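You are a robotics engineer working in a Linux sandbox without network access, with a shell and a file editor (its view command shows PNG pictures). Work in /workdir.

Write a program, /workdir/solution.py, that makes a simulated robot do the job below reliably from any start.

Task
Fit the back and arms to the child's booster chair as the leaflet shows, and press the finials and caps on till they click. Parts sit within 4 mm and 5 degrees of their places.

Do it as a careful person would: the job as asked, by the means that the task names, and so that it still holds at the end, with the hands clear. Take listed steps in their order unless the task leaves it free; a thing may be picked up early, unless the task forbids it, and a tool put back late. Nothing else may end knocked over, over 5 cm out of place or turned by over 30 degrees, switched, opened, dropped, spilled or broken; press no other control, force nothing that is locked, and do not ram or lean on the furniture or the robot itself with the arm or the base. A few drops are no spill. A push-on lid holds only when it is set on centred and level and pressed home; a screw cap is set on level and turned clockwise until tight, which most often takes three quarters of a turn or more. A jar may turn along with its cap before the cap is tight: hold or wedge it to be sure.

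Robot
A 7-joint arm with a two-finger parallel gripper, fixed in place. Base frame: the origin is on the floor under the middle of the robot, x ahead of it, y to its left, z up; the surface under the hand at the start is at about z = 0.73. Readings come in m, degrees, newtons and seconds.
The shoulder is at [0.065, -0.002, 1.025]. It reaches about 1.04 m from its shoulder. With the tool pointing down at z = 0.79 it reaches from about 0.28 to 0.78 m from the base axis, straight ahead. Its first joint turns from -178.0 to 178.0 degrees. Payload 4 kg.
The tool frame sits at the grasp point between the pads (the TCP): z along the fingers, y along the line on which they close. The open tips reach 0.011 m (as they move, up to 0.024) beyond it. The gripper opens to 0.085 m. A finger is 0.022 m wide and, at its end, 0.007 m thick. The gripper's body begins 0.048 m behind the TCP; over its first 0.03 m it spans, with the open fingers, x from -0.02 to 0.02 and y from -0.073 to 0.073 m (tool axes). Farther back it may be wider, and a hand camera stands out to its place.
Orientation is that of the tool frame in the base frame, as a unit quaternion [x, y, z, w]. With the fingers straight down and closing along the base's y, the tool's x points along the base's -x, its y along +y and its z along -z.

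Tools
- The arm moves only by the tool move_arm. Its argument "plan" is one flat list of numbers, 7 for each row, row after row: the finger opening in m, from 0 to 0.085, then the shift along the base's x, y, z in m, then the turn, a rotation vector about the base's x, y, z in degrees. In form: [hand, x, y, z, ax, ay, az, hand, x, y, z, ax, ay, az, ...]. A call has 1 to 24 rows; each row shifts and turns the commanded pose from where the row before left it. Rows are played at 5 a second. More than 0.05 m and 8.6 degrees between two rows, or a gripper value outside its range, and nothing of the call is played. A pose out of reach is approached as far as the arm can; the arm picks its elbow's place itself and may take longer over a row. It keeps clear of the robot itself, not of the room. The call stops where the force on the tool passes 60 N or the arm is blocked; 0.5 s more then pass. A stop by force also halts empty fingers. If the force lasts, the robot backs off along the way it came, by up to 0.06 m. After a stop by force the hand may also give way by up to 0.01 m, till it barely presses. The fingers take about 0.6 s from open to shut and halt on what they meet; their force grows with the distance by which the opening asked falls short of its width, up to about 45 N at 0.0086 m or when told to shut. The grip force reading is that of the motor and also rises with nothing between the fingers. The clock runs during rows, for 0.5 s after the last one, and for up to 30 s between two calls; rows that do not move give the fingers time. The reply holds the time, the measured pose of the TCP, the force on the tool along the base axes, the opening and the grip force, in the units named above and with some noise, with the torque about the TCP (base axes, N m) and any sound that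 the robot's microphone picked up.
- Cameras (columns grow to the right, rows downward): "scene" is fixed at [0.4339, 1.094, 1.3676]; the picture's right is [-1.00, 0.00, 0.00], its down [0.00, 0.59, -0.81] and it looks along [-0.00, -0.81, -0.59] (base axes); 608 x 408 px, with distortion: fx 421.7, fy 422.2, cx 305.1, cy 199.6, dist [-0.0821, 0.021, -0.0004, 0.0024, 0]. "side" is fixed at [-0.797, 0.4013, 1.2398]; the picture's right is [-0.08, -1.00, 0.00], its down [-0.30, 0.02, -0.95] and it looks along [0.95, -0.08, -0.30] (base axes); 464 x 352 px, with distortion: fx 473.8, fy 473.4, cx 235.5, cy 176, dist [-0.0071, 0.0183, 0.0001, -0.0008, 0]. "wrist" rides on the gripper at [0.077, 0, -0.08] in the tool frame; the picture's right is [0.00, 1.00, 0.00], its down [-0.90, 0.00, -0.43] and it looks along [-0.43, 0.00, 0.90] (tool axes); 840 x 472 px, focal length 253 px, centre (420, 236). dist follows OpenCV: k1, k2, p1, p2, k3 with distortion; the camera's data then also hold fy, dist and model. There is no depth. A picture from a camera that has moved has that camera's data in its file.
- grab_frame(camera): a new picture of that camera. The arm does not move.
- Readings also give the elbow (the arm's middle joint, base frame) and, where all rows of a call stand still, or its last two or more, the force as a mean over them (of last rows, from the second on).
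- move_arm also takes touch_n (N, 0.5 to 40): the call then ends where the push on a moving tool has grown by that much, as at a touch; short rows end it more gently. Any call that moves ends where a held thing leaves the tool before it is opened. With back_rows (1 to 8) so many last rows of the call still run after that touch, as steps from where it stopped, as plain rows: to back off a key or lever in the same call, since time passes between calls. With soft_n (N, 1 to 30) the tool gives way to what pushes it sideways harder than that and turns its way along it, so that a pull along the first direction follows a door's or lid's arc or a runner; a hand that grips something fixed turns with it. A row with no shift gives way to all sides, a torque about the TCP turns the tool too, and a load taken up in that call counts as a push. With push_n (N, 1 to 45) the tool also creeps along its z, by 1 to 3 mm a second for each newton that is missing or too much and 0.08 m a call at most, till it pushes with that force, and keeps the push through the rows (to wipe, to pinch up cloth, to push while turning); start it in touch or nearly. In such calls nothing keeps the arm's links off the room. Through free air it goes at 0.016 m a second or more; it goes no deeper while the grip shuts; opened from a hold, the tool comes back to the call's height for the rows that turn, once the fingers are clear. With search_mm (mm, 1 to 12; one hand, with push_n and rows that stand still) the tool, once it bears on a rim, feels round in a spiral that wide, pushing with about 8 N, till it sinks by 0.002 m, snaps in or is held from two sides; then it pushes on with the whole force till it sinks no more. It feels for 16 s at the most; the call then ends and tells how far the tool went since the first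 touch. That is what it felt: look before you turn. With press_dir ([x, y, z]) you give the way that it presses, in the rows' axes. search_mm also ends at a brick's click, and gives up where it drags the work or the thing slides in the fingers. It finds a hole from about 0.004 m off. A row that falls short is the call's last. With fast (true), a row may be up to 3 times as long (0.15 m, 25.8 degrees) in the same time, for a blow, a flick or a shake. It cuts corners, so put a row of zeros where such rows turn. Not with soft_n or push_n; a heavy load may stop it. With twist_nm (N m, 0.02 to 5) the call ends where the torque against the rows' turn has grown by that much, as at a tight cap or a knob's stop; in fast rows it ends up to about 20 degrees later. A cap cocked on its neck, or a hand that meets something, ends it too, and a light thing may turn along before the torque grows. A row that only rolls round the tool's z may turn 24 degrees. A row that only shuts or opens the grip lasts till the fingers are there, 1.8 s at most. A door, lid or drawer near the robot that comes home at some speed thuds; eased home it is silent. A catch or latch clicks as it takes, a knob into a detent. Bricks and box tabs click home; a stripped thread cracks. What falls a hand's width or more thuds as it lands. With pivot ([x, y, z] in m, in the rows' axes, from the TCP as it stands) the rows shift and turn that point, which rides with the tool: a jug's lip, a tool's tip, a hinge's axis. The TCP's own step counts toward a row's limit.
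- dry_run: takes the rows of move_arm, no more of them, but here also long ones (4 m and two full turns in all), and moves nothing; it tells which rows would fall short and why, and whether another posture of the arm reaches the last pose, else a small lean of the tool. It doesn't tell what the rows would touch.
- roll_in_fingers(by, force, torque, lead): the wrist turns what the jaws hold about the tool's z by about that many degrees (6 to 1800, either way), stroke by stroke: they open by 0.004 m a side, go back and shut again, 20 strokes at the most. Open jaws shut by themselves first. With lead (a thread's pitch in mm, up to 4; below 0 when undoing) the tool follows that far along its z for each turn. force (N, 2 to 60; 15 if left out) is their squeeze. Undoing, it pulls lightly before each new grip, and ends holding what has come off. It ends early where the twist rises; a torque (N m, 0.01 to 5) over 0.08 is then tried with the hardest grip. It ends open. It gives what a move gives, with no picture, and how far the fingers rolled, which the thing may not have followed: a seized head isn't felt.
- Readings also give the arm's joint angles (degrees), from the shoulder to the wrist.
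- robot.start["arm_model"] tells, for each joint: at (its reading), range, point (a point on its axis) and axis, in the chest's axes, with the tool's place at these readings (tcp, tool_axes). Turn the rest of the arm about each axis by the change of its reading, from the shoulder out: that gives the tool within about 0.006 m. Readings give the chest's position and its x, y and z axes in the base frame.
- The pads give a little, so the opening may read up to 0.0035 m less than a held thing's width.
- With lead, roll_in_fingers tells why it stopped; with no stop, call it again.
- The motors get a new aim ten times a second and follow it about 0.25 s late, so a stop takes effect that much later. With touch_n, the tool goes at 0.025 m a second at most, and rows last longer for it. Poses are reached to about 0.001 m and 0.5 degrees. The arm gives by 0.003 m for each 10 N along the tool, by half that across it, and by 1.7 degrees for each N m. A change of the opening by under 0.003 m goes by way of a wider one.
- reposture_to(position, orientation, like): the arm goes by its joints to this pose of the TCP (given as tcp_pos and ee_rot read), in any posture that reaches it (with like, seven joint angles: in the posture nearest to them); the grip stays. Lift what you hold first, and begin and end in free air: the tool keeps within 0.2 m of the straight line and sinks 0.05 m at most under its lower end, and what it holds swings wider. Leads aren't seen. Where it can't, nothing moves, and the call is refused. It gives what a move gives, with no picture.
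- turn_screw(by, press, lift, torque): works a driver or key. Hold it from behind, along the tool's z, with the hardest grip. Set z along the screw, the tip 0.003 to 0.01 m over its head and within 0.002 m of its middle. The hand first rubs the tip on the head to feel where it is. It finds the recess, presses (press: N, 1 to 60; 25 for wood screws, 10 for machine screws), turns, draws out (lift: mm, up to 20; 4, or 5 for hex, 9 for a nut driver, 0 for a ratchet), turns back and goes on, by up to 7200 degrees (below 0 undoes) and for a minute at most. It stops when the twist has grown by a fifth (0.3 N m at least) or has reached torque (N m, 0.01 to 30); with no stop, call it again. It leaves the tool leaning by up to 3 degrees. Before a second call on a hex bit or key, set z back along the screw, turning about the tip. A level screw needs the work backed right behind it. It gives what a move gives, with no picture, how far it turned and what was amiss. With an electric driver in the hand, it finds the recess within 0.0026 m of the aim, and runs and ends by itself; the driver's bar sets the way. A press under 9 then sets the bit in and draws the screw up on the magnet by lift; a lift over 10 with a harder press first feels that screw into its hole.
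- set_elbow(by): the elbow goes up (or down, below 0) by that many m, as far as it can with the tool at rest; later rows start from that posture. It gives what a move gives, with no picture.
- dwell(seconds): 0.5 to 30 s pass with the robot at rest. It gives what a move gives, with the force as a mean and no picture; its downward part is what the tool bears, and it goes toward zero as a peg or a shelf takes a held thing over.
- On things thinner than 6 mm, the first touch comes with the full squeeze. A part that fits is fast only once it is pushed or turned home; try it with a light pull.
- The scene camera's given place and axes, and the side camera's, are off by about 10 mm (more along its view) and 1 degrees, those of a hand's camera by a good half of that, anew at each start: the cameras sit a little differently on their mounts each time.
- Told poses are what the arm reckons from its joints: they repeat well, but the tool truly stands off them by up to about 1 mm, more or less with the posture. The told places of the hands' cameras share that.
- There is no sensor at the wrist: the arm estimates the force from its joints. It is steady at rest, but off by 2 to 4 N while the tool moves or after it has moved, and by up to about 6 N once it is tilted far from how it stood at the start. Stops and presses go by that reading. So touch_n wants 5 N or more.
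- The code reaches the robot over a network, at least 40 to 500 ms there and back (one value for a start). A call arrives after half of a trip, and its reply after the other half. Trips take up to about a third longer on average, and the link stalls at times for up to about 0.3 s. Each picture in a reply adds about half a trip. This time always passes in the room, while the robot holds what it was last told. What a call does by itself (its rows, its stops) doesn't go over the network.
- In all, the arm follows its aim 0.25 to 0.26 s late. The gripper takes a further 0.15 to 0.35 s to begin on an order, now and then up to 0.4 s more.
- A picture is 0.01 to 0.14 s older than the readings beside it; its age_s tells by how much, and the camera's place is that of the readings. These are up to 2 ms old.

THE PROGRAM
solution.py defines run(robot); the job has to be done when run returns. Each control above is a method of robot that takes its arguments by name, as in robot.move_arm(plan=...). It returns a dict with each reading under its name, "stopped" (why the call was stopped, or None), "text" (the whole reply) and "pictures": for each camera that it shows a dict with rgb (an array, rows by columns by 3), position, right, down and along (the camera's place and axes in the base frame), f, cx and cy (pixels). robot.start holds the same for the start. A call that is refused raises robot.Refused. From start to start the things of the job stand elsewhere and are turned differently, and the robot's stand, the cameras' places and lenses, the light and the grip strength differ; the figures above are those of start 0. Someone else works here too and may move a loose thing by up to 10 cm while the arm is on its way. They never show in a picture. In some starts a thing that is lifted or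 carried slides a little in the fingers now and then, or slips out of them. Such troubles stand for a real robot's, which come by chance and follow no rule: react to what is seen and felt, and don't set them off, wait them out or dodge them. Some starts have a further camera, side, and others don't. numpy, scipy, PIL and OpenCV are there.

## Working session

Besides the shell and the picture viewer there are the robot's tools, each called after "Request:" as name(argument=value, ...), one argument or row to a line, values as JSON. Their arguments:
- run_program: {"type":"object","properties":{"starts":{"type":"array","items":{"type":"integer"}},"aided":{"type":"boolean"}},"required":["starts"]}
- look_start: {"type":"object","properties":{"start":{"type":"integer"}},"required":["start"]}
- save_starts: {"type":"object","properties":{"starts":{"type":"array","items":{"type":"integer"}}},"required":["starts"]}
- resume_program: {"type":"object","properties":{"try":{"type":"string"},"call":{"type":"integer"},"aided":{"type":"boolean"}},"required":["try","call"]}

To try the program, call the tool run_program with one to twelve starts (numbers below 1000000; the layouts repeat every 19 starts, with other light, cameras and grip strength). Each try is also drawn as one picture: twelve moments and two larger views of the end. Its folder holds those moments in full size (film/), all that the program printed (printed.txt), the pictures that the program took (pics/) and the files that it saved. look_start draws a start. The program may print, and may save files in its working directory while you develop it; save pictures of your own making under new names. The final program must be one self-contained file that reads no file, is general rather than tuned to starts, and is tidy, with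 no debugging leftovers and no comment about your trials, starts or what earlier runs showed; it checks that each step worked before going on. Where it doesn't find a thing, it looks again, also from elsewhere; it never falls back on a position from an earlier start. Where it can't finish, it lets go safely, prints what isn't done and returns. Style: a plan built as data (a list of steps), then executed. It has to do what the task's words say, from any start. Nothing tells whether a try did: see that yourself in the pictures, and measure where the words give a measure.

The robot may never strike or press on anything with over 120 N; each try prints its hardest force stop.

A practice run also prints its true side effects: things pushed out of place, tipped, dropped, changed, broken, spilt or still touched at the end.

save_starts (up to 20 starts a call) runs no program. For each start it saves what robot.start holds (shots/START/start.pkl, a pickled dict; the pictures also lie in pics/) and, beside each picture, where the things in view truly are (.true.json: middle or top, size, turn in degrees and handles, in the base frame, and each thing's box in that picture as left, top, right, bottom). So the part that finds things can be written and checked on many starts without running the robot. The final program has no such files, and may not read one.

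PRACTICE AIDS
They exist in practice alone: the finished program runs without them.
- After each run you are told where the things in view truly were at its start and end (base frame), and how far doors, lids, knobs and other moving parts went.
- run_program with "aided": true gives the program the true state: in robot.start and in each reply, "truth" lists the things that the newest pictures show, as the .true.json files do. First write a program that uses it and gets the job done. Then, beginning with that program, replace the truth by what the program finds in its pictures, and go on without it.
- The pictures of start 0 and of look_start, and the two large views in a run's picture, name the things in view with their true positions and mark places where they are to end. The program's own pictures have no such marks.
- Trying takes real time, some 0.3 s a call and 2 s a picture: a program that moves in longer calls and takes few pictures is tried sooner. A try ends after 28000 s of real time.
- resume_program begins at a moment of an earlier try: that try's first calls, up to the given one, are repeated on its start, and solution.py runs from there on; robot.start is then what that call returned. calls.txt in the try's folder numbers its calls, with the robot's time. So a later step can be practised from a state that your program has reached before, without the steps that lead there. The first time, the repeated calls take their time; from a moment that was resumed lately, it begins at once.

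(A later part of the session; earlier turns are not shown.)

```bash
cd /workdir && cat src/h_job.py
```

```text
# --------------------------------------------------------------------------- the work

# Where the pads meet a part, and how far it may be off along and about the tool's axes there.
PADS = np.array([0, 0, 0.017])
PEG_PLAY = np.array([0.001, 0.001, 0.0004, 1.2, 2.5, 1.0])
BAR_PLAY = np.array([0.0006, 0.0007, 0.0004, 0.5, 1.5, 0.7])
KNOB_PLAY = np.array([0.0007, 0.001, 0.001, 0, 0, 0])
FOOT_PLAY = np.array([0, 0, 0, 0, 2.0, 0])
SWINGS = (2.5, 5, 8, 11, 14, 17, 21, 25, 30)

# How high a peg is over its place when its foot bears on the rim of the hole.
ON_RIM = 0.0185

# Places to look from, as polar poses with the bearing counted from the seat's.
OVERVIEW = [(-20, 0.41, 1.08, 0, 15, 0), (-17, 0.55, 1.08, 0, 30, 0), (20, 0.55, 1.08, 0, 30, 0), (22, 0.41, 1.08, 0, 15, 0)]
LOOKOUTS = [OVERVIEW + [(0, 0.6, 1.05, -70, 0, 0)],
            [(side, 0.45, 1.03, 0, 0, 0) for side in (50, 25, 0, -20, -38)],
            [(side, 0.7, 1.06, 0, 25, 0) for side in (-22, -8, 8, 24, 40)]]

# Where to try next after a miss: offsets toward the camera and across (m).
PECKS = np.array([(0, 0), (0, 0), (1.5, 0), (-1.5, 0), (0, 1.5), (0, -1.5), (3, 0), (-3, 0),
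                  (2, 2), (-2, -2), (2, -2), (-2, 2)]) * MM


class Fitter:
    def __init__(self, robot):
        self.robot, self.arm, self.world = robot, Arm(robot), World()
        self.kin, self.planner = self.arm.kin, Planner(self.world, self.arm.kin)
        self.hold = self.origin = self.width = None

    @property
    def held(self):
        return next(iter(self.world.guests(self.arm)), None)

    def body(self):
        """The hand and what it holds, as balls in the tool's axes."""
        held = self.held
        return np.vstack([hand_balls(self.arm.gap)] + ([held.place.carry(held.kind.balls)] if held else []))

    def look(self, at_held=False):
        """A picture from the hand; the next move starts from where the hand truly is."""
        arm = self.arm
        arm.aim = arm.pose
        return View(arm.picture(), self.world.mount, arm.pose.carry(hand_balls(arm.gap) if at_held else self.body()))

    def travel(self, goal, opening=None):
        arm, held = self.arm, self.held
        opening = arm.opening if opening is None else opening
        body = self.body() if held else np.vstack([self.body(), hand_balls(opening)])
        rows = Route(self.world, self.kin, arm.aim, goal, body, [held]).rows
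        arm.opening = opening
        for stretch in np.array_split(rows, 1 + len(rows) // 14):
            arm.raise_elbow()
            arm.move(*stretch)

    # ---- finding things

    def survey(self):
        """Finds the seat, the table round it and all the parts."""
        arm, world, kin = self.arm, self.world, self.kin
        world.forget()
        views = [View(picture, body=arm.pose.carry(self.body()) if name == "wrist" else None)
                 for name, picture in self.robot.start["pictures"].items()]
        found = []
        for view in views:
            chart = Chart([view], kin.shoulder, 0.95, 0.008)
            found += chart.search(*SEAT.rests[0][:2], SEAT_TOP, abs(apart(chart.xy, kin.shoulder) - 0.65) < 0.3, 1)
        seat = max(found, key=lambda f: f[0])[1].p
        out, radius = kin.outward(seat), min(apart(seat, kin.shoulder) - 0.03, 0.61)
        arm.face(out)
        views = []
        arm.opening = 0.0
        for side, *polar in OVERVIEW + [(0, radius, 1.01, -70, 0, 0)]:
            arm.move(kin.pose([out + side, *polar]))
            views.append(self.look())
        if not (world.find_seat(Chart(views[1:3], seat, 0.2, 0.005)) and world.calibrate(views)):
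            raise Trouble("the seat was not found")
        if not world.find_rack(Chart(views, world.seat.pose.p, 0.52, 0.004)):
            raise Trouble("the rack was not found")
        world.ground = Ground(views, world.things, kin.shoulder)
        self.travel(kin.pose([out, radius + 0.03, 0.91, 60, 0, 0]), 0.085)
        views.append(self.look())
        world.calibrate(views)
        world.take_stock(views)
        world.ground = Ground(views, world.things, kin.shoulder)
        if world.missing():
            self.search(LOOKOUTS[1:])
        world.tidy = False

    def views_from(self, poses):
        """Pictures from those of the poses that the hand can get to."""
        views = []
        for pose in poses:
            if self.kin.slack(pose) > 0 and self.world.clearance(pose.carry(self.body()), [self.held]) > 0.015:
                with suppress(NoWay):
                    self.travel(pose, 0.0)
                    views.append(self.look())
        return views

    def look_closely(self, thing):
        """Finds the thing anew in views from all sides, or drops it from the list; gives those views."""
        world, thing.unsure = self.world, False
        views = self.views_from(self.planner.viewpoints(thing.middle))
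        if len(views) > 1:
            world.things.remove(thing)
            found = world.find_fallen(thing.kind, views, thing.middle, 0.14, 0.55)
            if found:
                thing.put(found.pose, found.host)
            (world.things if found else world.mirages).append(thing)
        return views

    def search(self, lookouts=LOOKOUTS):
        """Looks over the table again, from more places for as long as a part is missing."""
        world, views = self.world, []
        for polars in lookouts:
            out = self.kin.outward(world.seat.pose.p)
            views = views[-7:] + self.views_from(self.kin.pose(np.add(polars, [out, 0, 0, 0, 0, 0])))
            if views:
                world.take_stock(views)
            for thing in world.spare():
                if thing.unsure:
                    views += self.look_closely(thing)[::2]
            if not world.missing():
                return

    def check(self, host, view, least=0.15, ignoring=()):
        """Puts the place of the seat or the rack right; gives its pose as this view has it."""
        fit = self.world.fit_host(host, [view], SETTLED, ignoring=ignoring)
        if fit.support < least * (1 if host.kind is SEAT else 0.7):
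            raise Trouble(f"the {host.kind.name} is not where it was")
        host.put(Pose.flat(at_height(fit.pose.p, host.pose.p[2]), fit.pose.yaw))
        return fit.pose

    # ---- taking and setting down

    def approach(self, thing, grasp, opening):
        """Brings the open hand over the thing, looks where it is now and comes down to the grasp."""
        arm, world = self.arm, self.world
        tool = thing.pose * grasp
        over = max(thing.bounds()[1][2], SEAT_TOP + 0.012) + 0.012 + fingertip(opening) - tool.p[2]
        self.travel(tool.raised(over), opening)
        view = self.look()
        if thing.host:
            self.check(thing.host, view, 0.3)
        fit = world.follow(thing, [view])
        if not thing.host and (fit.support < 0.4 or apart(fit.pose(thing.kind.middle), thing.middle) > 0.02):
            raise Trouble(f"the {thing.kind.name} is not where it was")
        thing.put(fit.pose, thing.host)
        tool = fit.pose * grasp
        arm.move(tool.raised(over - 0.004), step=0.01)
        if arm.feel(tool, newtons=9.0, step=0.005) and arm.pose.p[2] > tool.p[2] + 0.003:
            raise Trouble(f"the hand met something on its way to the {thing.kind.name}")

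    def take(self, choice):
        arm, thing = self.arm, choice.thing
        if thing is self.held:
            return
        thing.unsure = True
        self.approach(thing, choice.grasp, choice.grip.opening)
        arm.grip(0.0)
        if abs(arm.gap - choice.grip.width) > 0.0035:
            raise Trouble(f"the {thing.kind.name} is not between the fingers")
        aimed, self.origin = thing.pose * choice.grasp, Choice(0, thing, thing.pose, host=thing.host)
        off = np.r_[arm.pose.local(aimed.p), turn_between(arm.pose.R, aimed.R) @ arm.pose.R] * [1, 0, 1, 0, 1, 0]
        thing.put(arm.pose.nudged(off) * choice.hold.inverse(), arm)
        self.hold, self.width, arm.held_by = thing.place, arm.gap, choice.grip
        thing.unsure, self.world.mirages = False, []
        arm.move(arm.aim.raised(0.04), step=0.014)
        if abs(arm.gap - choice.grip.width) > 0.0035:
            arm.feel(arm.aim.raised(-0.04))
            arm.grip(choice.grip.opening)
            raise Trouble(f"the {thing.kind.name} slid in the fingers")

    def let_go(self, pose, host):
        """Opens the fingers and lifts the hand clear of the part, which is then at this pose."""
        arm, held = self.arm, self.held
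        held.put(pose, host)
        arm.grip(arm.gap + 0.018)
        arm.rise(max(held.bounds()[1][2] + 0.008 + fingertip(arm.opening) - arm.aim.p[2], 0.03))

    def set_down(self, choice):
        """Sets the held part down on the table, or into a place on its host."""
        thing, host = self.held, choice.host
        tool = choice.target * thing.place.inverse()
        self.travel(tool.raised(thing.kind.stages[0] if host else 0.03))
        if host:
            place, clicks = host.pose.inverse() * choice.target, self.arm.clicks
            self.lower(host, place)
            self.press(host, place, clicks)
        else:
            self.arm.feel(tool.raised(-0.003))
            self.let_go(choice.target, None)

    def pull(self, choice):
        """Draws a thing over the table with two fingers hooked behind it."""
        arm, thing = self.arm, choice.thing
        shift = choice.target.p - thing.pose.p
        self.approach(thing, choice.grasp, HOOK_OPENING)
        start, slack = arm.aim, 0.008 * unit(shift)
        hooked = start.shifted(slack - 0.006 * UP * (choice.grasp.p[2] > 0))
        arm.feel(hooked, hooked.shifted(shift), newtons=35.0, step=0.005)
        thing.put(thing.pose.shifted((arm.pose.p - hooked.p) * [1, 1, 0]))
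        arm.feel(Pose(at_height(arm.aim.p - slack, start.p[2] + 0.006), start.R), newtons=30.0)
        arm.rise(0.045)
        self.search()

    def rearrange(self, thing, target, ghosts=()):
        """Moves a part to where it is handier for its way to the target, and clear of the ghosts; False if it can't."""
        picks = self.planner.picks(thing, rough=True)
        with self.world.imagining(ghosts):
            choice = self.planner.parking(thing, picks, target)
        if choice.cost < np.inf:
            self.take(choice)
            self.set_down(choice)
        elif self.held:
            self.set_down(self.origin)
        elif (choice := self.planner.pulling(thing, 0.1)).cost < np.inf:
            self.pull(choice)
        else:
            return False
        return True

    def unblock(self, thing):
        """Moves another part away from one that the hand can't get at; False if it can't."""
        other, keep_clear = self.planner.blocker(thing), Thing(SEAT, Pose(at_height(thing.middle, SEAT_TOP)))
        return other is not None and self.rearrange(other, self.world.seat.pose * first_place(other.kind), [keep_clear])

    def draw_seat_from(self, thing):
        """Pulls the seat away from a part behind it that the hand can't get at; False if it can't."""
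        behind_seat = apart(thing.middle, self.kin.shoulder) > apart(self.world.seat.pose.p, self.kin.shoulder) + 0.1
        return behind_seat and not self.planner.picks(thing, rough=True) and self.draw_seat(0.06)

    def draw_seat(self, length):
        """Pulls the seat nearer by up to this length, after clearing its way; False if there is no room for that."""
        world, seat = self.world, self.world.seat
        for _ in range(8):
            choice = self.planner.pulling(seat, length)
            if choice.cost == np.inf:
                return False
            ghosts = [Thing(SEAT, Pose(p, seat.pose.R)) for p in np.linspace(seat.pose.p, choice.target.p, 3)[1:]]
            ghosts += [Thing(kind, choice.target * place) for kind, place in CHAIR if kind not in KNOBS]
            for thing in world.spare():
                gaps = [(host.distance(thing.balls[:, :3]) - thing.balls[:, 3]).min() for host in (seat, *ghosts[:2])]
                if thing.host is None and min(gaps[1:]) < min(gaps[0] - 0.002, 0.015):
                    if not self.rearrange(thing, choice.target * first_place(thing.kind), ghosts):
                        return False
                    break
            else:
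                self.pull(choice)
                return True
        return False

    def draw_seat_near(self):
        for _ in range(4):
            length = self.planner.too_far()
            if not length or not self.draw_seat(length + 0.015):
                return

    def lay_out(self):
        """Moves the parts that the hand could not get at once the chair has grown beside them."""
        world, seat = self.world, self.world.seat
        for _ in range(10):
            for thing in [t for t in world.spare() if t.host is None]:
                first = [kind for kind, _ in CHAIR].index(thing.kind)
                ghosts = [Thing(kind, seat.pose * place) for kind, place in CHAIR[:first + thing.kind.round + 1]
                          if kind is not thing.kind]
                with world.imagining(ghosts, [t for t in world.spare() if t.kind in [kind for kind, _ in CHAIR[:first]]]):
                    handy = any(costs.min() < 9 for _, costs, *_ in self.planner.picks(thing, rough=True))
                if not handy and (self.rearrange(thing, seat.pose * CHAIR[first][1], ghosts) or self.draw_seat_from(thing)):
                    break
            else:
                return

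    # ---- fitting

    def tool_for(self, pose):
        """The tool pose that brings the held part to this pose; a round one keeps its spin and a slight lean."""
        held = self.held
        now = self.arm.aim * held.place
        if held.kind.round:
            foot = held.kind.solids[0].z[0] * UP
            R = now.R if now.lean < 1.5 else turn_onto(now.R[:, 2], pose.R[:, 2]) @ now.R
            pose = Pose(pose(foot) - R @ foot, R)
        return pose * held.place.inverse()

    def check_held(self, view, floor, widest, slides):
        """Puts right how the part sits in the fingers: it may have swung by up to widest, or slid down by one of the slides."""
        held, kind, tool = self.held, self.held.kind, self.arm.pose
        play = PEG_PLAY if kind in PEGS else KNOB_PLAY if kind in KNOBS else BAR_PLAY
        pads, hiders, swung = tool * Pose(PADS), self.world.hiders(held), turn_between(self.hold.R, held.place.R)[1]

        def rated(slide, swing):
            guess = (tool * self.hold.turned(turn([0, swung + swing, 0]), PADS)).raised(-slide)
            fit = Fit(kind.in_hand, guess, [view], np.maximum(play, [0, 0, 0.0025 * bool(slide), 0, 0, 0]), 0.003, hiders, floor,
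                      frame=pads, shade=1.0 if kind in PEGS else 0.5)
            return (fit.support - 0.35) * fit.count - 7 * bool(slide) - 3 * bool(swing) - abs(swing) / 5, fit, slide

        swings = [side * swing for swing in SWINGS for side in (1, -1) if swing <= widest and kind not in KNOBS]
        _, fit, slide = max([rated(slide, 0) for slide in (0, *slides)] + [rated(0, swing) for swing in swings], key=lambda f: f[0])
        if fit.support > 0.25:
            held.put(fit.pose, self.arm)
            self.hold = held.place if slide else self.hold
        if kind in PEGS and held.pose.p[2] > floor + 0.02:
            held.put(Fit(Outline(Foot(kind.solids[0])), held.pose, [view], FOOT_PLAY, 0.004, hiders, frame=pads).pose, self.arm)
        return fit

    def note_slide(self, length):
        self.held.put(self.held.pose.raised(-length), self.arm)
        self.hold, self.width = self.held.place, self.arm.gap

    def sight(self, host, place, widest, slides=(), least=0.15):
        """Looks at the host and the held part; gives the part's target and how high its highest end is over it."""
        view, held = self.look(at_held=True), self.held
        target = self.check(host, view, least) * place
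        self.check_held(view, target.p[2] + 0.002, widest, slides)
        points = held.kind.balls[:, :3]
        return target, (held.pose(points) - target(points))[:, 2].max()

    def lower(self, host, place):
        """Brings the held part down into its place on the host, lining it up stage by stage."""
        arm, held, peg = self.arm, self.held, self.held.kind in PEGS
        stages, stage, lowest, pecks = [*held.kind.stages, -0.006, -0.02], 0, len(held.kind.stages) - 1, list(PECKS)
        if held.kind is SPINDLE and not arm.held_by.rough:
            self.note_slide((self.width - arm.gap) / SPINDLE_TAPER)
        clicks, (target, lift) = arm.clicks, self.sight(host, place, 8, held.kind.slides, 0.3)
        while pecks:
            aside = turn([0, 0, bearing(arm.aim.R[:, 1]) + 90]) @ [*pecks[0], 0]
            over, under = (self.tool_for(target.shifted(aside).raised(height)) for height in stages[stage:stage + 2])
            touched = arm.feel(over, over, under, newtons=9.0, step=0.003) or arm.pose.p[2] > under.p[2] + 0.003
            if arm.clicks > clicks and held.kind in KNOBS:
                return
            slid = held.pose.p[2] - target.p[2] - ON_RIM
            if touched and peg and slid > 0.004:
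                self.note_slide(slid)
                stage = lowest
            target, lift = self.sight(host, place, 8 if peg and (touched or stage < lowest) else 30)
            if touched and lift < (0.012 if peg else 0.005):
                return
            if not touched and stage <= lowest and lift < stages[stage + 1] + 0.005:
                stage += 1
                continue
            stage, pecks = min(stage, lowest), pecks[1:]
            lifted = [held.pose.raised(0.003)] * peg + [target.raised(lift + 0.003), target.raised(max(stages[stage], lift + 0.003))]
            arm.feel(*map(self.tool_for, lifted), newtons=15.0)
            target, lift = self.sight(host, place, 8)
        arm.feel(self.tool_for(target.raised(stages[0])), newtons=15.0)
        raise Trouble(f"the {held.kind.name} does not go into its place")

    def press(self, host, place, clicks):
        """Presses the held part home and lets go; a knob that has not clicked by then is pressed with the shut fingers."""
        arm, thing = self.arm, self.held
        for newtons in (10.0, 18.0):
            arm.feel(arm.aim.raised(-0.006), newtons=newtons, step=0.002)
            if thing.kind not in KNOBS or arm.clicks > clicks:
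                return self.let_go(host.pose * place, host)
        self.let_go(host.pose * place, host)
        self.push_home(thing)

    def push_home(self, thing):
        """Presses a part that sits at its place with the shut fingers."""
        arm, tool, clicks = self.arm, self.planner.pressing(thing), self.arm.clicks
        thing.unsure = True
        self.travel(tool.raised(0.025), 0.0)
        arm.feel(tool.raised(-0.025), newtons=35.0 if thing.kind in KNOBS else 12.0)
        arm.rise(tool.p[2] + 0.03 - arm.aim.p[2])
        if thing.kind in KNOBS and arm.clicks == clicks and arm.clicks <= sum(t.fitted for t in self.world.things if t.kind in KNOBS):
            raise Trouble(f"the {thing.kind.name} did not click")

    def sits(self, thing, views):
        """Whether the views show the part within the allowed bounds of its place on the seat."""
        seat = self.world.fit_host(self.world.seat, views, SETTLED, ignoring=[thing]).pose
        fit, target = self.world.fit(thing, views, SEATED if len(views) == 1 else FALLEN, 0.004, 0.5), seat * thing.place
        return fit.support > 0.4 and norm(fit.pose(thing.kind.middle) - target(thing.kind.middle)) < 0.004 and fit.pose.lean < 4

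    def verify(self, thing):
        """Checks that the part sits in its place, from more sides if one look leaves that open."""
        views, thing.unsure = [self.look()], True
        self.check(self.world.seat, views[0], ignoring=[thing])
        if not (self.sits(thing, views) or self.sits(thing, views + self.views_from(self.planner.viewpoints(thing.middle)[:4]))):
            raise Trouble(f"the {thing.kind.name} does not sit in its place")
        thing.fitted, thing.unsure = True, False

    def fetch(self, kind, place):
        """Takes a part of this kind so that it can be brought to its place; one that is out of the rack goes first."""
        world, planner = self.world, self.planner
        for limit in range(20, 80, 10):
            target, spare = world.seat.pose * place, sorted(world.spare(kind), key=lambda t: apart(t.middle, self.kin.shoulder))
            for things in ([self.held], ) if self.held else ([t for t in spare if t.host is not world.rack], spare):
                choice = cheapest(planner.direct(thing, target) for thing in things)
                if choice.cost < limit:
                    self.take(choice)
                    return choice._replace(host=world.seat)
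                if things and not self.held and (length := planner.too_far()) and self.draw_seat(length + 0.015):
                    break
                if any(self.rearrange(t, target) for t in things) or any(self.unblock(t) or self.draw_seat_from(t) for t in things):
                    break
            else:
                break
        raise Trouble(f"there is no way to bring the {kind.name} to its place" if spare else f"no {kind.name} was found")

    def fit(self, kind, place):
        """Fits a part of this kind at its place on the seat."""
        seat = self.world.seat
        thing = self.world.standing_at(seat.pose * place)
        if thing and thing.kind is kind and thing.host is seat:
            thing.put(seat.pose * place, seat)
            self.push_home(thing)
        else:
            choice = self.fetch(kind, place)
            thing = choice.thing
            self.set_down(choice)
        self.verify(thing)

    def finish(self):
        """Lifts the hand clear and checks all parts once more."""
        world = self.world
        views = self.views_from(self.kin.pose(np.add(OVERVIEW[::-1], [self.kin.outward(world.seat.pose.p), 0, 0, 0, 0, 0])))
        for thing in world.guests(world.seat):
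            fit = world.fit(thing, views, SEATED, 0.004, 0.5)
            if fit.support < 0.2 and fit.count > 60:
                print(f"The {thing.kind.name} at {thing.place.p[0] / MM:.0f} mm is not clearly seen in its place.")

    # ---- after trouble

    def back_off(self):
        """Lifts the hand out of the work; unless it still holds a part, it opens first."""
        arm, held = self.arm, self.held
        if not arm.held_by:
            arm.grip(arm.opening or min(arm.gap + 0.018, 0.085))
        if held and not arm.held_by:
            self.world.lost_at, held.unsure = held.middle, True
            held.put(self.origin.target, self.origin.host)
        rises = [rise for rise in (0.0, 0.03, 0.06, 0.09) if not rise or self.kin.slack(arm.aim.raised(rise)) > 0]
        arm.rise(rises[-1])

    def recover(self):
        """Takes stock anew; a bar is put back first, as the camera can't always tell where the fingers hold it."""
        self.back_off()
        if self.held and not self.held.kind.round:
            with suppress(NoWay):
                self.set_down(self.origin)
        if not self.world.tidy:
            self.search()

    def give_up(self):
        """Puts a held part back and lifts the hand."""
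        with suppress(Trouble):
            self.back_off()
            if self.held:
                self.set_down(self.origin._replace(host=None))


Step = namedtuple("Step", "words action arguments", defaults=[()])
PLAN = [Step("find the parts", Fitter.survey),
        Step("draw the seat within reach", Fitter.draw_seat_near),
        Step("lay the parts out within reach", Fitter.lay_out),
        *[Step(f"fit the {kind.name} at {place.p[0] / MM:.0f} mm", Fitter.fit, (kind, place)) for kind, place in CHAIR],
        Step("look the chair over", Fitter.finish)]
TRIES = 8


def attempt(fitter, step):
    """Carries out a step, taking stock anew after each failure; False if it can't be done."""
    for count in range(TRIES):
        try:
            fitter.planner.unrest = 2.0 * count
            if count:
                fitter.recover()
            step.action(fitter, *step.arguments)
            return True
        except (Trouble, fitter.robot.Refused) as trouble:
            print(f"Trying to {step.words}: {trouble}.")
    return False


def run(robot):
    fitter = Fitter(robot)
    for done, step in enumerate(PLAN):
        if not attempt(fitter, step):
            fitter.give_up()
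            print("Not done:", "; ".join(left.words for left in PLAN[done:]))
            return
    print("The chair is put together.")
```

```bash
cd /workdir && cat src/a_core.py src/b_shapes.py src/c_parts.py
```

```text
from collections import namedtuple
from contextlib import contextmanager, suppress
from itertools import islice

import cv2
import numpy as np
from scipy.spatial.transform import Rotation

UP = np.array([0.0, 0.0, 1.0])
DOWN = np.diag([1.0, -1.0, -1.0])
MM = 0.001


class Trouble(Exception):
    """A step did not work out."""


class Slipped(Trouble):
    """The part is no longer between the fingers."""


class NoWay(Trouble):
    """The hand cannot get there; it has not moved."""


# --------------------------------------------------------------------------- geometry

def heading(degrees):
    a = np.radians(degrees)
    return np.stack([np.cos(a), np.sin(a), np.zeros_like(a)], -1)


def bearing(v):
    return np.degrees(np.arctan2(v[..., 1], v[..., 0]))


def wrap(degrees):
    return (degrees + 180.0) % 360.0 - 180.0


def norm(v):
    return np.linalg.norm(v, axis=-1)


def dot(a, b):
    return (a * b).sum(-1)


def unit(v):
    return v / np.maximum(norm(v), 1e-12)[..., None]


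def apart(a, b):
    """Level distance between two places."""
    return norm(a[..., :2] - b[..., :2])


def at_height(p, z):
    return np.array([p[0], p[1], z], float)


def turn(vector):
    """Rotation matrix of a rotation vector in degrees."""
    return cv2.Rodrigues(np.radians(np.asarray(vector, float)))[0]


def turn_between(a, b):
    """Rotation vector (degrees, base axes) that takes orientation a to b."""
    return Rotation.from_matrix(b @ a.T).as_rotvec(degrees=True)


def turn_onto(a, b):
    """The least rotation that takes direction a to direction b."""
    axis = np.cross(a, b)
    return turn(unit(axis) * np.degrees(np.arctan2(norm(axis), a @ b)))


def hand(yaw, pitch=0.0, roll=0.0):
    """Fingers down, camera toward yaw; pitch swings the tips to the camera's side, roll to tool y."""
    angles = np.stack(np.broadcast_arrays(yaw, -roll, -pitch), -1)
    return Rotation.from_euler("ZXY", angles, degrees=True).as_matrix() @ DOWN


class Pose:
    """A place with an orientation, or an array of them."""

    def __init__(self, p=(0, 0, 0), R=None):
        self.p = np.array(p, float)
        self.R = np.eye(3) if R is None else np.array(R, float)

    @classmethod
    def flat(cls, p, yaw):
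        return cls(p, hand(np.asarray(yaw, float)) @ DOWN)

    @property
    def yaw(self):
        return bearing(self.R[:, 0])

    @property
    def lean(self):
        return float(np.degrees(np.arccos(np.clip(self.R[2, 2], -1, 1))))

    def __call__(self, points):
        return np.asarray(points, float) @ self.R.T + self.p

    def __mul__(self, other):
        return Pose((self.R @ other.p[..., None])[..., 0] + self.p, self.R @ other.R)

    def __getitem__(self, index):
        return Pose(self.p[index], self.R[index])

    def inverse(self):
        return Pose(-self.R.T @ self.p, self.R.T)

    def local(self, points):
        return (np.asarray(points, float) - self.p) @ self.R

    def shifted(self, d):
        return Pose(self.p + d, self.R)

    def raised(self, dz):
        return self.shifted(np.multiply.outer(dz, UP))

    def nudged(self, d):
        """Moved by d[:3] (m) and turned by d[3:] (degrees), both in its own axes."""
        return self * Pose(d[:3], turn(d[3:6]))

    def turned(self, rotation, about):
        return Pose(about + rotation @ (self.p - about), rotation @ self.R)

    def carry(self, balls):
        """Balls (x, y, z, radius) given in this frame, in the outer one."""
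        centres = balls[:, :3] @ self.R.swapaxes(-1, -2) + self.p[..., None, :]
        return np.concatenate([centres, np.broadcast_to(balls[:, 3:], centres.shape[:-1] + (1,))], -1)


def gather(poses):
    return Pose([pose.p for pose in poses], [pose.R for pose in poses])


def rod(a, b, radius):
    """A row of balls from a to b."""
    count = int(np.ceil(norm(np.subtract(a, b)) / radius)) + 1
    return np.column_stack([np.linspace(a, b, count), np.full(count, radius)])


def behind(balls, eye, points):
    """Which of the points the balls hide from the eye."""
    to, rays = balls[:, :3] - eye, points - eye
    along = unit(rays) @ to.T
    grazing = np.sqrt(np.maximum(dot(to, to) - balls[:, 3] ** 2, 1e-9))
    return ((along > grazing) & (along < norm(rays)[..., None])).any(-1)


# --------------------------------------------------------------------------- shapes

# What sets a surface off from the table's wood, as weights of red, green and blue.
PALE, RED, LIGHT = np.array([-1.0, 0.0, 1.0]), np.array([1.0, -1.0, 0.0]), np.full(3, 0.5)
DARK, WHITE = -LIGHT, np.array([-0.8, -2.0, 2.8])


def rim_edges(points, outward, eye):
    """Normals of the planes through the eye that touch a level rim at these points."""
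    normals = unit(np.cross(np.cross(UP, outward), points - eye))
    return normals * np.sign((normals * outward).sum(1, keepdims=True))


class Lathe:
    """A turned solid round z, from (height, radius) pairs in mm."""

    def __init__(self, tint, profile):
        self.tint = tint
        self.z, self.r = np.array(profile, float).T * MM
        self.top = self.z[-1] * UP
        heights = np.linspace(self.z[0] + 0.004, self.z[-1] - 0.004, int(np.ptp(self.z) / 0.006) + 1)
        self.balls = np.array([[0, 0, z, self.radius(z + np.linspace(-3, 3, 7) * MM).max()] for z in heights])

    def radius(self, z):
        return np.interp(z, self.z, self.r)

    def distance(self, p):
        side = np.hypot(p[..., 0], p[..., 1]) - self.radius(p[..., 2])
        end = np.maximum(self.z[0] - p[..., 2], p[..., 2] - self.z[-1])
        return np.where((side > 0) & (end > 0), np.hypot(side, end), np.maximum(side, end))

    def edges(self, eye):
        """Points and normals of the outline as seen from the eye."""
        z = np.arange(self.z[0] + 0.0005, self.z[-1], 0.0025)
        r = self.radius(z)
        slope = (self.radius(z + 1e-5) - r) / 1e-5
        cosine = (r + slope * (eye[2] - z)) / max(np.hypot(eye[0], eye[1]), 1e-6)
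        z, r, slope, angle = (v[abs(cosine) < 1] for v in (z, r, slope, np.degrees(np.arccos(cosine.clip(-1, 1)))))
        points, normals = [], []
        for side in (-1, 1):
            out = heading(bearing(eye) + side * angle)
            points.append(out * r[:, None] + np.outer(z, UP))
            normals.append(unit(out - np.outer(slope, UP)))
        out = heading(np.arange(0.0, 360.0, 15.0) + bearing(eye))
        for height, radius in zip(self.z, self.r):
            points.append(out * radius + height * UP)
            normals.append(rim_edges(points[-1], out, eye))
        points, normals = np.vstack(points), np.vstack(normals)
        beside = points + 0.00025 * normals
        along = unit(beside - eye)[:, None] * (0.1 * np.linspace(-1, 1, 61) ** 3)[:, None]
        outer = self.distance(beside[:, None] + along).min(1) > 0.00015
        return points[outer], normals[outer]


class Slab:
    """A board with round corners; sizes in mm. With solid, its sides are tinted like its top."""

    def __init__(self, tint, length, width, low, high, corner, middle=(0, 0), solid=False):
        self.tint, self.solid = tint, solid
        self.half = np.array([length, width, high - low]) * MM / 2
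        self.middle, self.top = np.array([*middle, (low + high) / 2]) * MM, np.array([*middle, high]) * MM
        core, points, outward = self.half[:2] - corner * MM, [], []
        for quarter, signs in enumerate([(1, 1), (-1, 1), (-1, -1), (1, -1)]):
            a, b = np.r_[core * signs, 0], np.r_[core * (-signs[1], signs[0]), 0]
            straight = np.linspace(a, b, int(norm(a - b) / 0.004) + 2)
            points += [a] * 3 + list(straight)
            outward += list(heading(90.0 * quarter + np.r_[22, 45, 68, np.full(len(straight), 90)]))
        self.outward = np.array(outward)
        self.rim = np.array(points) + self.outward * corner * MM + self.middle
        radius = 1.2 * self.half.min()
        counts = np.maximum(np.round(self.half / radius * 1.3), 1).astype(int)
        steps = [np.linspace(-1, 1, n) * max(h - self.half.min(), 0) if h > radius else [0.0]
                 for h, n in zip(self.half, np.maximum(counts, 2))]
        grid = np.stack(np.meshgrid(*steps), -1).reshape(-1, 3) + self.middle
        self.balls = np.column_stack([grid, np.full(len(grid), radius)])

    def distance(self, p):
        out = abs(p - self.middle) - self.half
        return np.linalg.norm(np.maximum(out, 0), axis=-1) + np.minimum(out.max(-1), 0)

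    def edges(self, eye):
        facing = ((eye - self.rim) * self.outward).sum(1) > 0
        above = np.sign(eye[2] - self.middle[2])
        points = self.rim + np.outer(np.where(facing & self.solid, -above, above), UP) * self.half[2]
        return points, rim_edges(points, self.outward, eye)


class Ring:
    """A level edge such as a hole's mouth, on a face that looks up (1) or down (-1); sizes in mm.

    Only the part within span degrees of the eye's side counts."""

    def __init__(self, x, y, z, diameter, tint=DARK, span=180, face=1):
        self.middle, self.radius = np.array([x, y, z]) * MM, diameter * MM / 2
        self.tint, self.span, self.face = tint, span, face

    def edges(self, eye):
        in_sight = self.face * unit(eye - self.middle)[2] > 0.1
        out = heading(np.linspace(-1, 1, 49)[1:48 * int(in_sight):2] * self.span + bearing(eye - self.middle))
        points = self.middle + self.radius * out
        return points, rim_edges(points, out, eye)


class Foot:
    """The near side of a peg's lower end, which stands out against a dark hole."""
    tint = LIGHT

    def __init__(self, shape):
        self.shape = shape

    def edges(self, eye):
        points, normals = self.shape.edges(eye)
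        keep = (points[:, 2] < 0.035) & (normals @ heading(bearing(eye)) > 0.55)
        return points[keep], normals[keep]


class Outline:
    """The edges of some shapes together, each point with its tint."""

    def __init__(self, *pieces):
        self.pieces = [piece for piece in pieces if piece.tint is not None]

    def edges(self, eye):
        found = [(*piece.edges(eye), piece.tint) for piece in self.pieces]
        return (np.vstack([f[0] for f in found]), np.vstack([f[1] for f in found]),
                np.vstack([np.tile(f[2], (len(f[0]), 1)) for f in found]))


def sign(tint, length, width, z, inset, outset, middle=(0, 0), count=32):
    """What to search for: (inner point, outer point, tint) round an outline; sizes in mm."""
    slab = Slab(tint, length, width, z, z + 1, min(length, width) / 2 if length == width else 2, middle)
    way = np.r_[0, np.cumsum(np.linalg.norm(np.diff(slab.rim, axis=0), axis=1))]
    return [(slab.rim[i] - inset * MM * slab.outward[i], slab.rim[i] + outset * MM * slab.outward[i], tint)
            for i in np.searchsorted(way, (np.arange(count) + 0.5) / count * way[-1])]


class Rest(namedtuple("Rest", "signs period pose", defaults=[Pose()])):
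    """A way to lie on a level surface, and the signs by which it is found; they look alike after a turn by period."""

    def ways(self, found):
        """The poses that a thing may have whose signs show at found."""
        return [found.nudged([0, 0, 0, 0, 0, yaw]) * self.pose for yaw in range(0, 360, self.period or 360)]


class Kind(Outline):
    """A part in its own axes: its shape, how it may lie and how it is handled.

    marks show on it where it lies and rims in the hand; spins leave it alike; stages are the heights
    over its place at which it is lined up on its way down, slides how far it is seen to slide in the fingers (mm)."""

    def __init__(self, name, solids, marks=(), rims=(), rests=(), grips=(), hooks=(), spins=range(0, 360, 15),
                 stages=(), slides=()):
        super().__init__(*solids, *marks)
        self.name, self.solids, self.rests, self.grips, self.hooks = name, solids, rests, grips, hooks
        self.balls, self.round, self.in_hand = solids[0].balls, isinstance(solids[0], Lathe), Outline(*solids, *rims)
        self.middle, self.slides = self.balls[:, :3].mean(0), np.array(slides) * MM
        self.spins, self.stages = Pose.flat(np.zeros((len(spins), 3)), spins), np.array(stages) * MM

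    def distance(self, points):
        return np.min([solid.distance(points) for solid in self.solids], axis=0)


CAMERA, CAMERA_AXES = np.array([0.077, 0.0, -0.08]), np.array([[0, 1, 0], [-0.9, 0, -0.43], [-0.43, 0, 0.9]]).T


def fingertip(gap):
    """How far the fingertips stand beyond the TCP at this opening."""
    return float(np.interp(gap, [0.0, 0.02, 0.04, 0.06, 0.085], [0.0243, 0.0238, 0.022, 0.0185, 0.011]))


class Grip:
    """Ways to take a part where it is this wide, as the tool in the part's axes; sizes in mm.

    The pads meet it at this height and at one of the places along it, bite short of the fingertips,
    or higher where they would reach under the height named by above.
    After a rolled grasp it turns flat to the pads, which gives the hold.
    A rough grip only serves to move it elsewhere on the table; risk adds to a grip's cost."""

    def __init__(self, width, height, bite, pitches, places=(0,), yaws=(0,), rolls=(0,), rough=False, above=-99, risk=0):
        self.width, self.opening, self.rough = width * MM, (width + 15) * MM, rough
        x, yaw, pitch, roll = (v.ravel() for v in np.meshgrid(places, yaws, pitches, rolls))
        z = np.maximum(height, above + abs(heading(pitch)) @ [bite, 11, 0])
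        self.depth, points = fingertip(self.width) - bite * MM, np.column_stack([x, 0 * x, z]) * MM
        self.grasps, self.holds = (Pose(points - self.depth * R[..., 2], R) for R in (hand(yaw, pitch, roll), hand(yaw, pitch)))
        self.costs = (x / 50) ** 2 + rough + risk


HOOK_OPENING = 0.07


def hooks(slab, depth, yaws):
    """Tool poses with both fingertips behind a side of the slab, depth (mm) below its top."""
    poses = []
    for yaw in yaws:
        for pitch in range(0, 45, 4):
            out = abs(heading(yaw)) @ slab.half + 0.008 + depth * MM * np.tan(np.radians(pitch))
            corner, R = slab.middle + out * heading(yaw) + (slab.half[2] - depth * MM) * UP, hand(yaw, pitch)
            poses.append(Pose(corner - R @ [-0.011, 0, fingertip(HOOK_OPENING)], R))
    return poses


def hand_balls(gap):
    """The gripper, its camera and the wrist as balls in the tool's axes."""
    tip, inner, shut = fingertip(gap), gap / 2, 1 - gap / 0.085
    balls = [rod((0, -0.016, -0.07), (0, 0.016, -0.07), 0.022), rod((0, 0, -0.108), (0, 0, -0.14), 0.041),
             rod((0, 0, -0.17), (0, 0, -0.31), 0.047), rod((0.056, -0.032, -0.15), (0.056, 0.032, -0.15), 0.02),
             [[-0.04, 0, -0.097, 0.027], [0.055, 0, -0.112, 0.012], [0.083, 0, -0.092, 0.023]]]
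    for side in (-1, 1):
        knuckle = (0, side * (0.06 - 0.007 * shut), -0.088 + 0.024 * shut)
        balls += [rod((0, side * (inner + 0.021), tip - 0.049), knuckle, 0.012), rod(knuckle, (0, side * 0.03, -0.085), 0.012)]
        for x in (-1, 1):
            balls += [rod((x * 0.007, side * (inner + 0.004), tip - 0.004), (x * 0.007, side * (inner + 0.004), tip - 0.02), 0.0042),
                      rod((x * 0.005, side * (inner + 0.008), tip - 0.026), (x * 0.005, side * (inner + 0.008), tip - 0.034), 0.008),
                      rod((x * 0.01, side * (inner + 0.011), tip - 0.043), (x * 0.01, side * 0.013, -0.075), 0.0095)]
    return np.vstack(balls)


# --------------------------------------------------------------------------- the kit

TABLE, RACK_TOP, SEAT_TOP, CUSHION_TOP = 0.73, 0.755, 0.776, 0.788
POST_FOOT = [(-20, 4.5), (-18, 6), (0, 6), (0.01, 9.6), (4, 10.4), (9, 10.9), (14, 8.2), (22, 10.8), (31, 11.4),
             (38, 11.3), (52, 9.7), (63, 8.3), (68, 10.5), (74.99, 11.9)]
LEANS, ACROSS = (0, 10, -10, 20, -20, 30), (90, -90, 70, -70, 50, -50)


def lying(shape, pitch):
    """A turned part on its side (90) or upside down (180) with its middle over the origin."""
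    middle = (shape.z[0] + shape.z[-1]) / 2 * UP
    return Pose(shape.r.max() * UP if pitch < 180 else middle, turn([0, -pitch, 0])) * Pose(-middle)


def peg(name, profile, grip, waists, rims=(), above=0, slides=(9, 15)):
    shape = Lathe(WHITE, profile)
    width = 2 * shape.r.max() / MM
    signs = sign(1.2 * PALE + 2 * LIGHT, np.ptp(shape.z) / MM, width, width / 2, width / 2 - 1, 6, count=28)
    return Kind(name, [shape], rims=rims, rests=[Rest(signs, 180, lying(shape, 90))], stages=(42, 29), slides=slides,
                grips=[Grip(*grip, LEANS + (-30, -45, -60), above=above)] + [Grip(*waist, 8, ACROSS, rough=True) for waist in waists])


def knob(name, shape, grip, tint):
    signs = sign(tint, grip[0], grip[0], grip[1], 7, 10, count=8)
    return Kind(name, [shape], [Ring(0, 0, 0, 10.5, face=-1)], stages=(28, 16), slides=(5,),
                rests=[Rest(signs, 0), Rest(signs, 45, lying(shape, 90)), Rest(signs, 0, lying(shape, 180))],
                grips=[Grip(*grip, LEANS + (-30, -45)), Grip(*grip, LEANS[:3], (-7, 7), rough=True),
                       Grip(*grip, (-60, -90, 90, -120, -150, 150), rough=True)])


BACK_POST = peg("back post", POST_FOOT + [(75, 7.6), (151, 7.6), (151.01, 5), (192.5, 5), (197, 2.6)],
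                (15, 140, 10), [(15, 95), (22.6, 35), (15, 130)], [Ring(0, 0, 75, 23.8, DARK, 75), Ring(0, 0, 75, 15.2, LIGHT, 75)])
ARM_POST = peg("arm post", POST_FOOT + [(75, 5), (95.6, 5), (99.6, 2.7)], (10, 87, 8), [(22.6, 35), (12, -10)], above=78)
SPINDLE = peg("spindle", [(-20, 3), (-18, 4), (0, 4.1), (18, 5.9), (30, 6.8), (55, 7.1), (70, 6.8), (110, 5.3), (145, 4.1),
                          (152, 4), (162.7, 1.8)], (9.2, 136, 10), [(14, 58), (12, 20), (11, 105)], slides=())
SPINDLE_TAPER = 0.08
FINIAL = knob("finial", Lathe(RED, [(0, 7.6), (2, 9.6), (5, 10.6), (10, 11.1), (14, 10.7), (17, 9.6), (19.5, 7.3), (21, 3.5)]),
              (22, 10, 7), 2.5 * RED)
CAP = knob("cap", Lathe(DARK, [(0, 10.4), (12, 10.5), (15, 9), (16.5, 4)]), (21, 9, 6), 1.8 * DARK)
BOARD = Slab(LIGHT, 195, 29.3, 0, 11.7, 9.4)
ARMREST = Kind("armrest", [BOARD], [Ring(81.7, 0, 12, 15.2), Ring(-68.1, 0, 12, 10.2)],
               rims=[Ring(81.7, 0, 12, 18.5), Ring(-68.1, 0, 12, 14.3)],
               rests=[Rest(sign(3 * LIGHT, 195, 29, 12, 6, 6, count=40), 180)],
               grips=[Grip(30, 6, 4, LEANS, (5, 20, -12, -30, -50)), Grip(30, 6, 4, LEANS, (5, 20, -12), (180,), risk=1),
                      Grip(30, 6, 4, LEANS, (-30, -50), (180,), risk=20),
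                      Grip(30, 6, 4, LEANS + (40,), (50, 75, -75, -40), (0, 180), rough=True)],
               hooks=hooks(BOARD, 10, (90, 270)), spins=(0,), stages=(138, 126, 85, 68, 48, 29, 16))
RAIL = Kind("crest rail", [Slab(RED, 248.5, 19, 1.2, 33.5, 5.7, solid=True)],
            [Ring(x, 0, 34, 9.7) for x in (-108, 108)] + [Ring(36 * i, 0, 1, 9.7, face=-1) for i in range(-3, 4)],
            rests=[Rest(sign(2.5 * RED, 249, 19, 24, 8, 16, count=40), 180),
                   Rest(sign(2.5 * RED, 249, 33, 14, 8, 12, count=40), 180, Pose([0, 0.0173, 0.0095], turn([90, 0, 0]))),
                   Rest(sign(2.5 * RED, 249, 19, 24, 8, 16, count=40), 180, Pose([0, 0, 0.0347], turn([180, 0, 0])))],
            grips=[Grip(20, 22, 10, LEANS, (0, 25, -25, -50), rolls=(0, 14, -14, 22, -22)), Grip(20, 22, 10, LEANS, (-70, -100), rough=True)],
            spins=(0, 180), stages=(62, 50, 34, 16), slides=(6, 12))
PLANK, CUSHION = Slab(LIGHT, 258.4, 228.3, -46, -1, 16), Slab(PALE, 174.3, 168.3, 0, 10, 5, (0, -18.1), solid=True)
SEAT = Kind("seat", [PLANK, CUSHION],
            [Ring(36 * i, 92, 0, 15 if abs(i) == 3 else 12) for i in range(-3, 4)] + [Ring(x, -58, 0, 15) for x in (-108, 108)],
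            rests=[Rest(sign(2.5 * PALE, 172, 171, 8, 12, 12), 90)],
            hooks=hooks(CUSHION, 8.5, range(0, 360, 90)) + hooks(PLANK, 32, range(0, 360, 90)))

# The parts in the leaflet's order, each with its place in the seat's axes.
CHAIR = [(kind, Pose.flat(np.array([x, y, z]) * MM, yaw)) for kind, row, y, z, yaw in [
    (BACK_POST, (-108, 108), 92, 0, 0), (ARM_POST, (-108, 108), -58, 0, 0), (ARMREST, (-108, 108), 9.5, 75, 90),
    (SPINDLE, (0, -36, 36, -72, 72), 92, 0, 0), (RAIL, (0,), 92, 151, 0),
    (FINIAL, (-108, 108), 92, 185, 0), (CAP, (-108, 108), -58, 87, 0)] for x in row]
PEGS, KNOBS = (BACK_POST, ARM_POST, SPINDLE), (FINIAL, CAP)
RACK_HOLES = [(kind, Pose([x * MM, y * MM, 0])) for kind, x, y in [
    (BACK_POST, 100, 24), (BACK_POST, 100, -24), (ARM_POST, -100, 24), (ARM_POST, -100, -24),
    (SPINDLE, 50, 24), (SPINDLE, 0, 24), (SPINDLE, -50, -24), (SPINDLE, 0, -24), (SPINDLE, 50, -24)]]
RACK = Kind("rack", [Slab(None, 237, 84, -25, 0, 2)], [Ring(*place.p / MM, 11 if kind is SPINDLE else 14) for kind, place in RACK_HOLES])


def first_place(kind):
    return next(place for other, place in CHAIR if other is kind)


def rack_signs(filled):
    """Pale pegs at the holes that are filled, dark mouths at the others, on a greenish board."""
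    signs = sign(-8 * RED, 237, 84, 0, 8, 12, count=12)
    for (_, place), full in zip(RACK_HOLES, filled):
        if full:
            signs += [s for z in (24, 56) for s in sign(3 * PALE, 10, 10, z, 5, 17, place.p[:2] / MM, 3)]
        else:
            signs += sign(2 * DARK, 10, 10, 0, 5, 9, place.p[:2] / MM, 4)
    return signs
```

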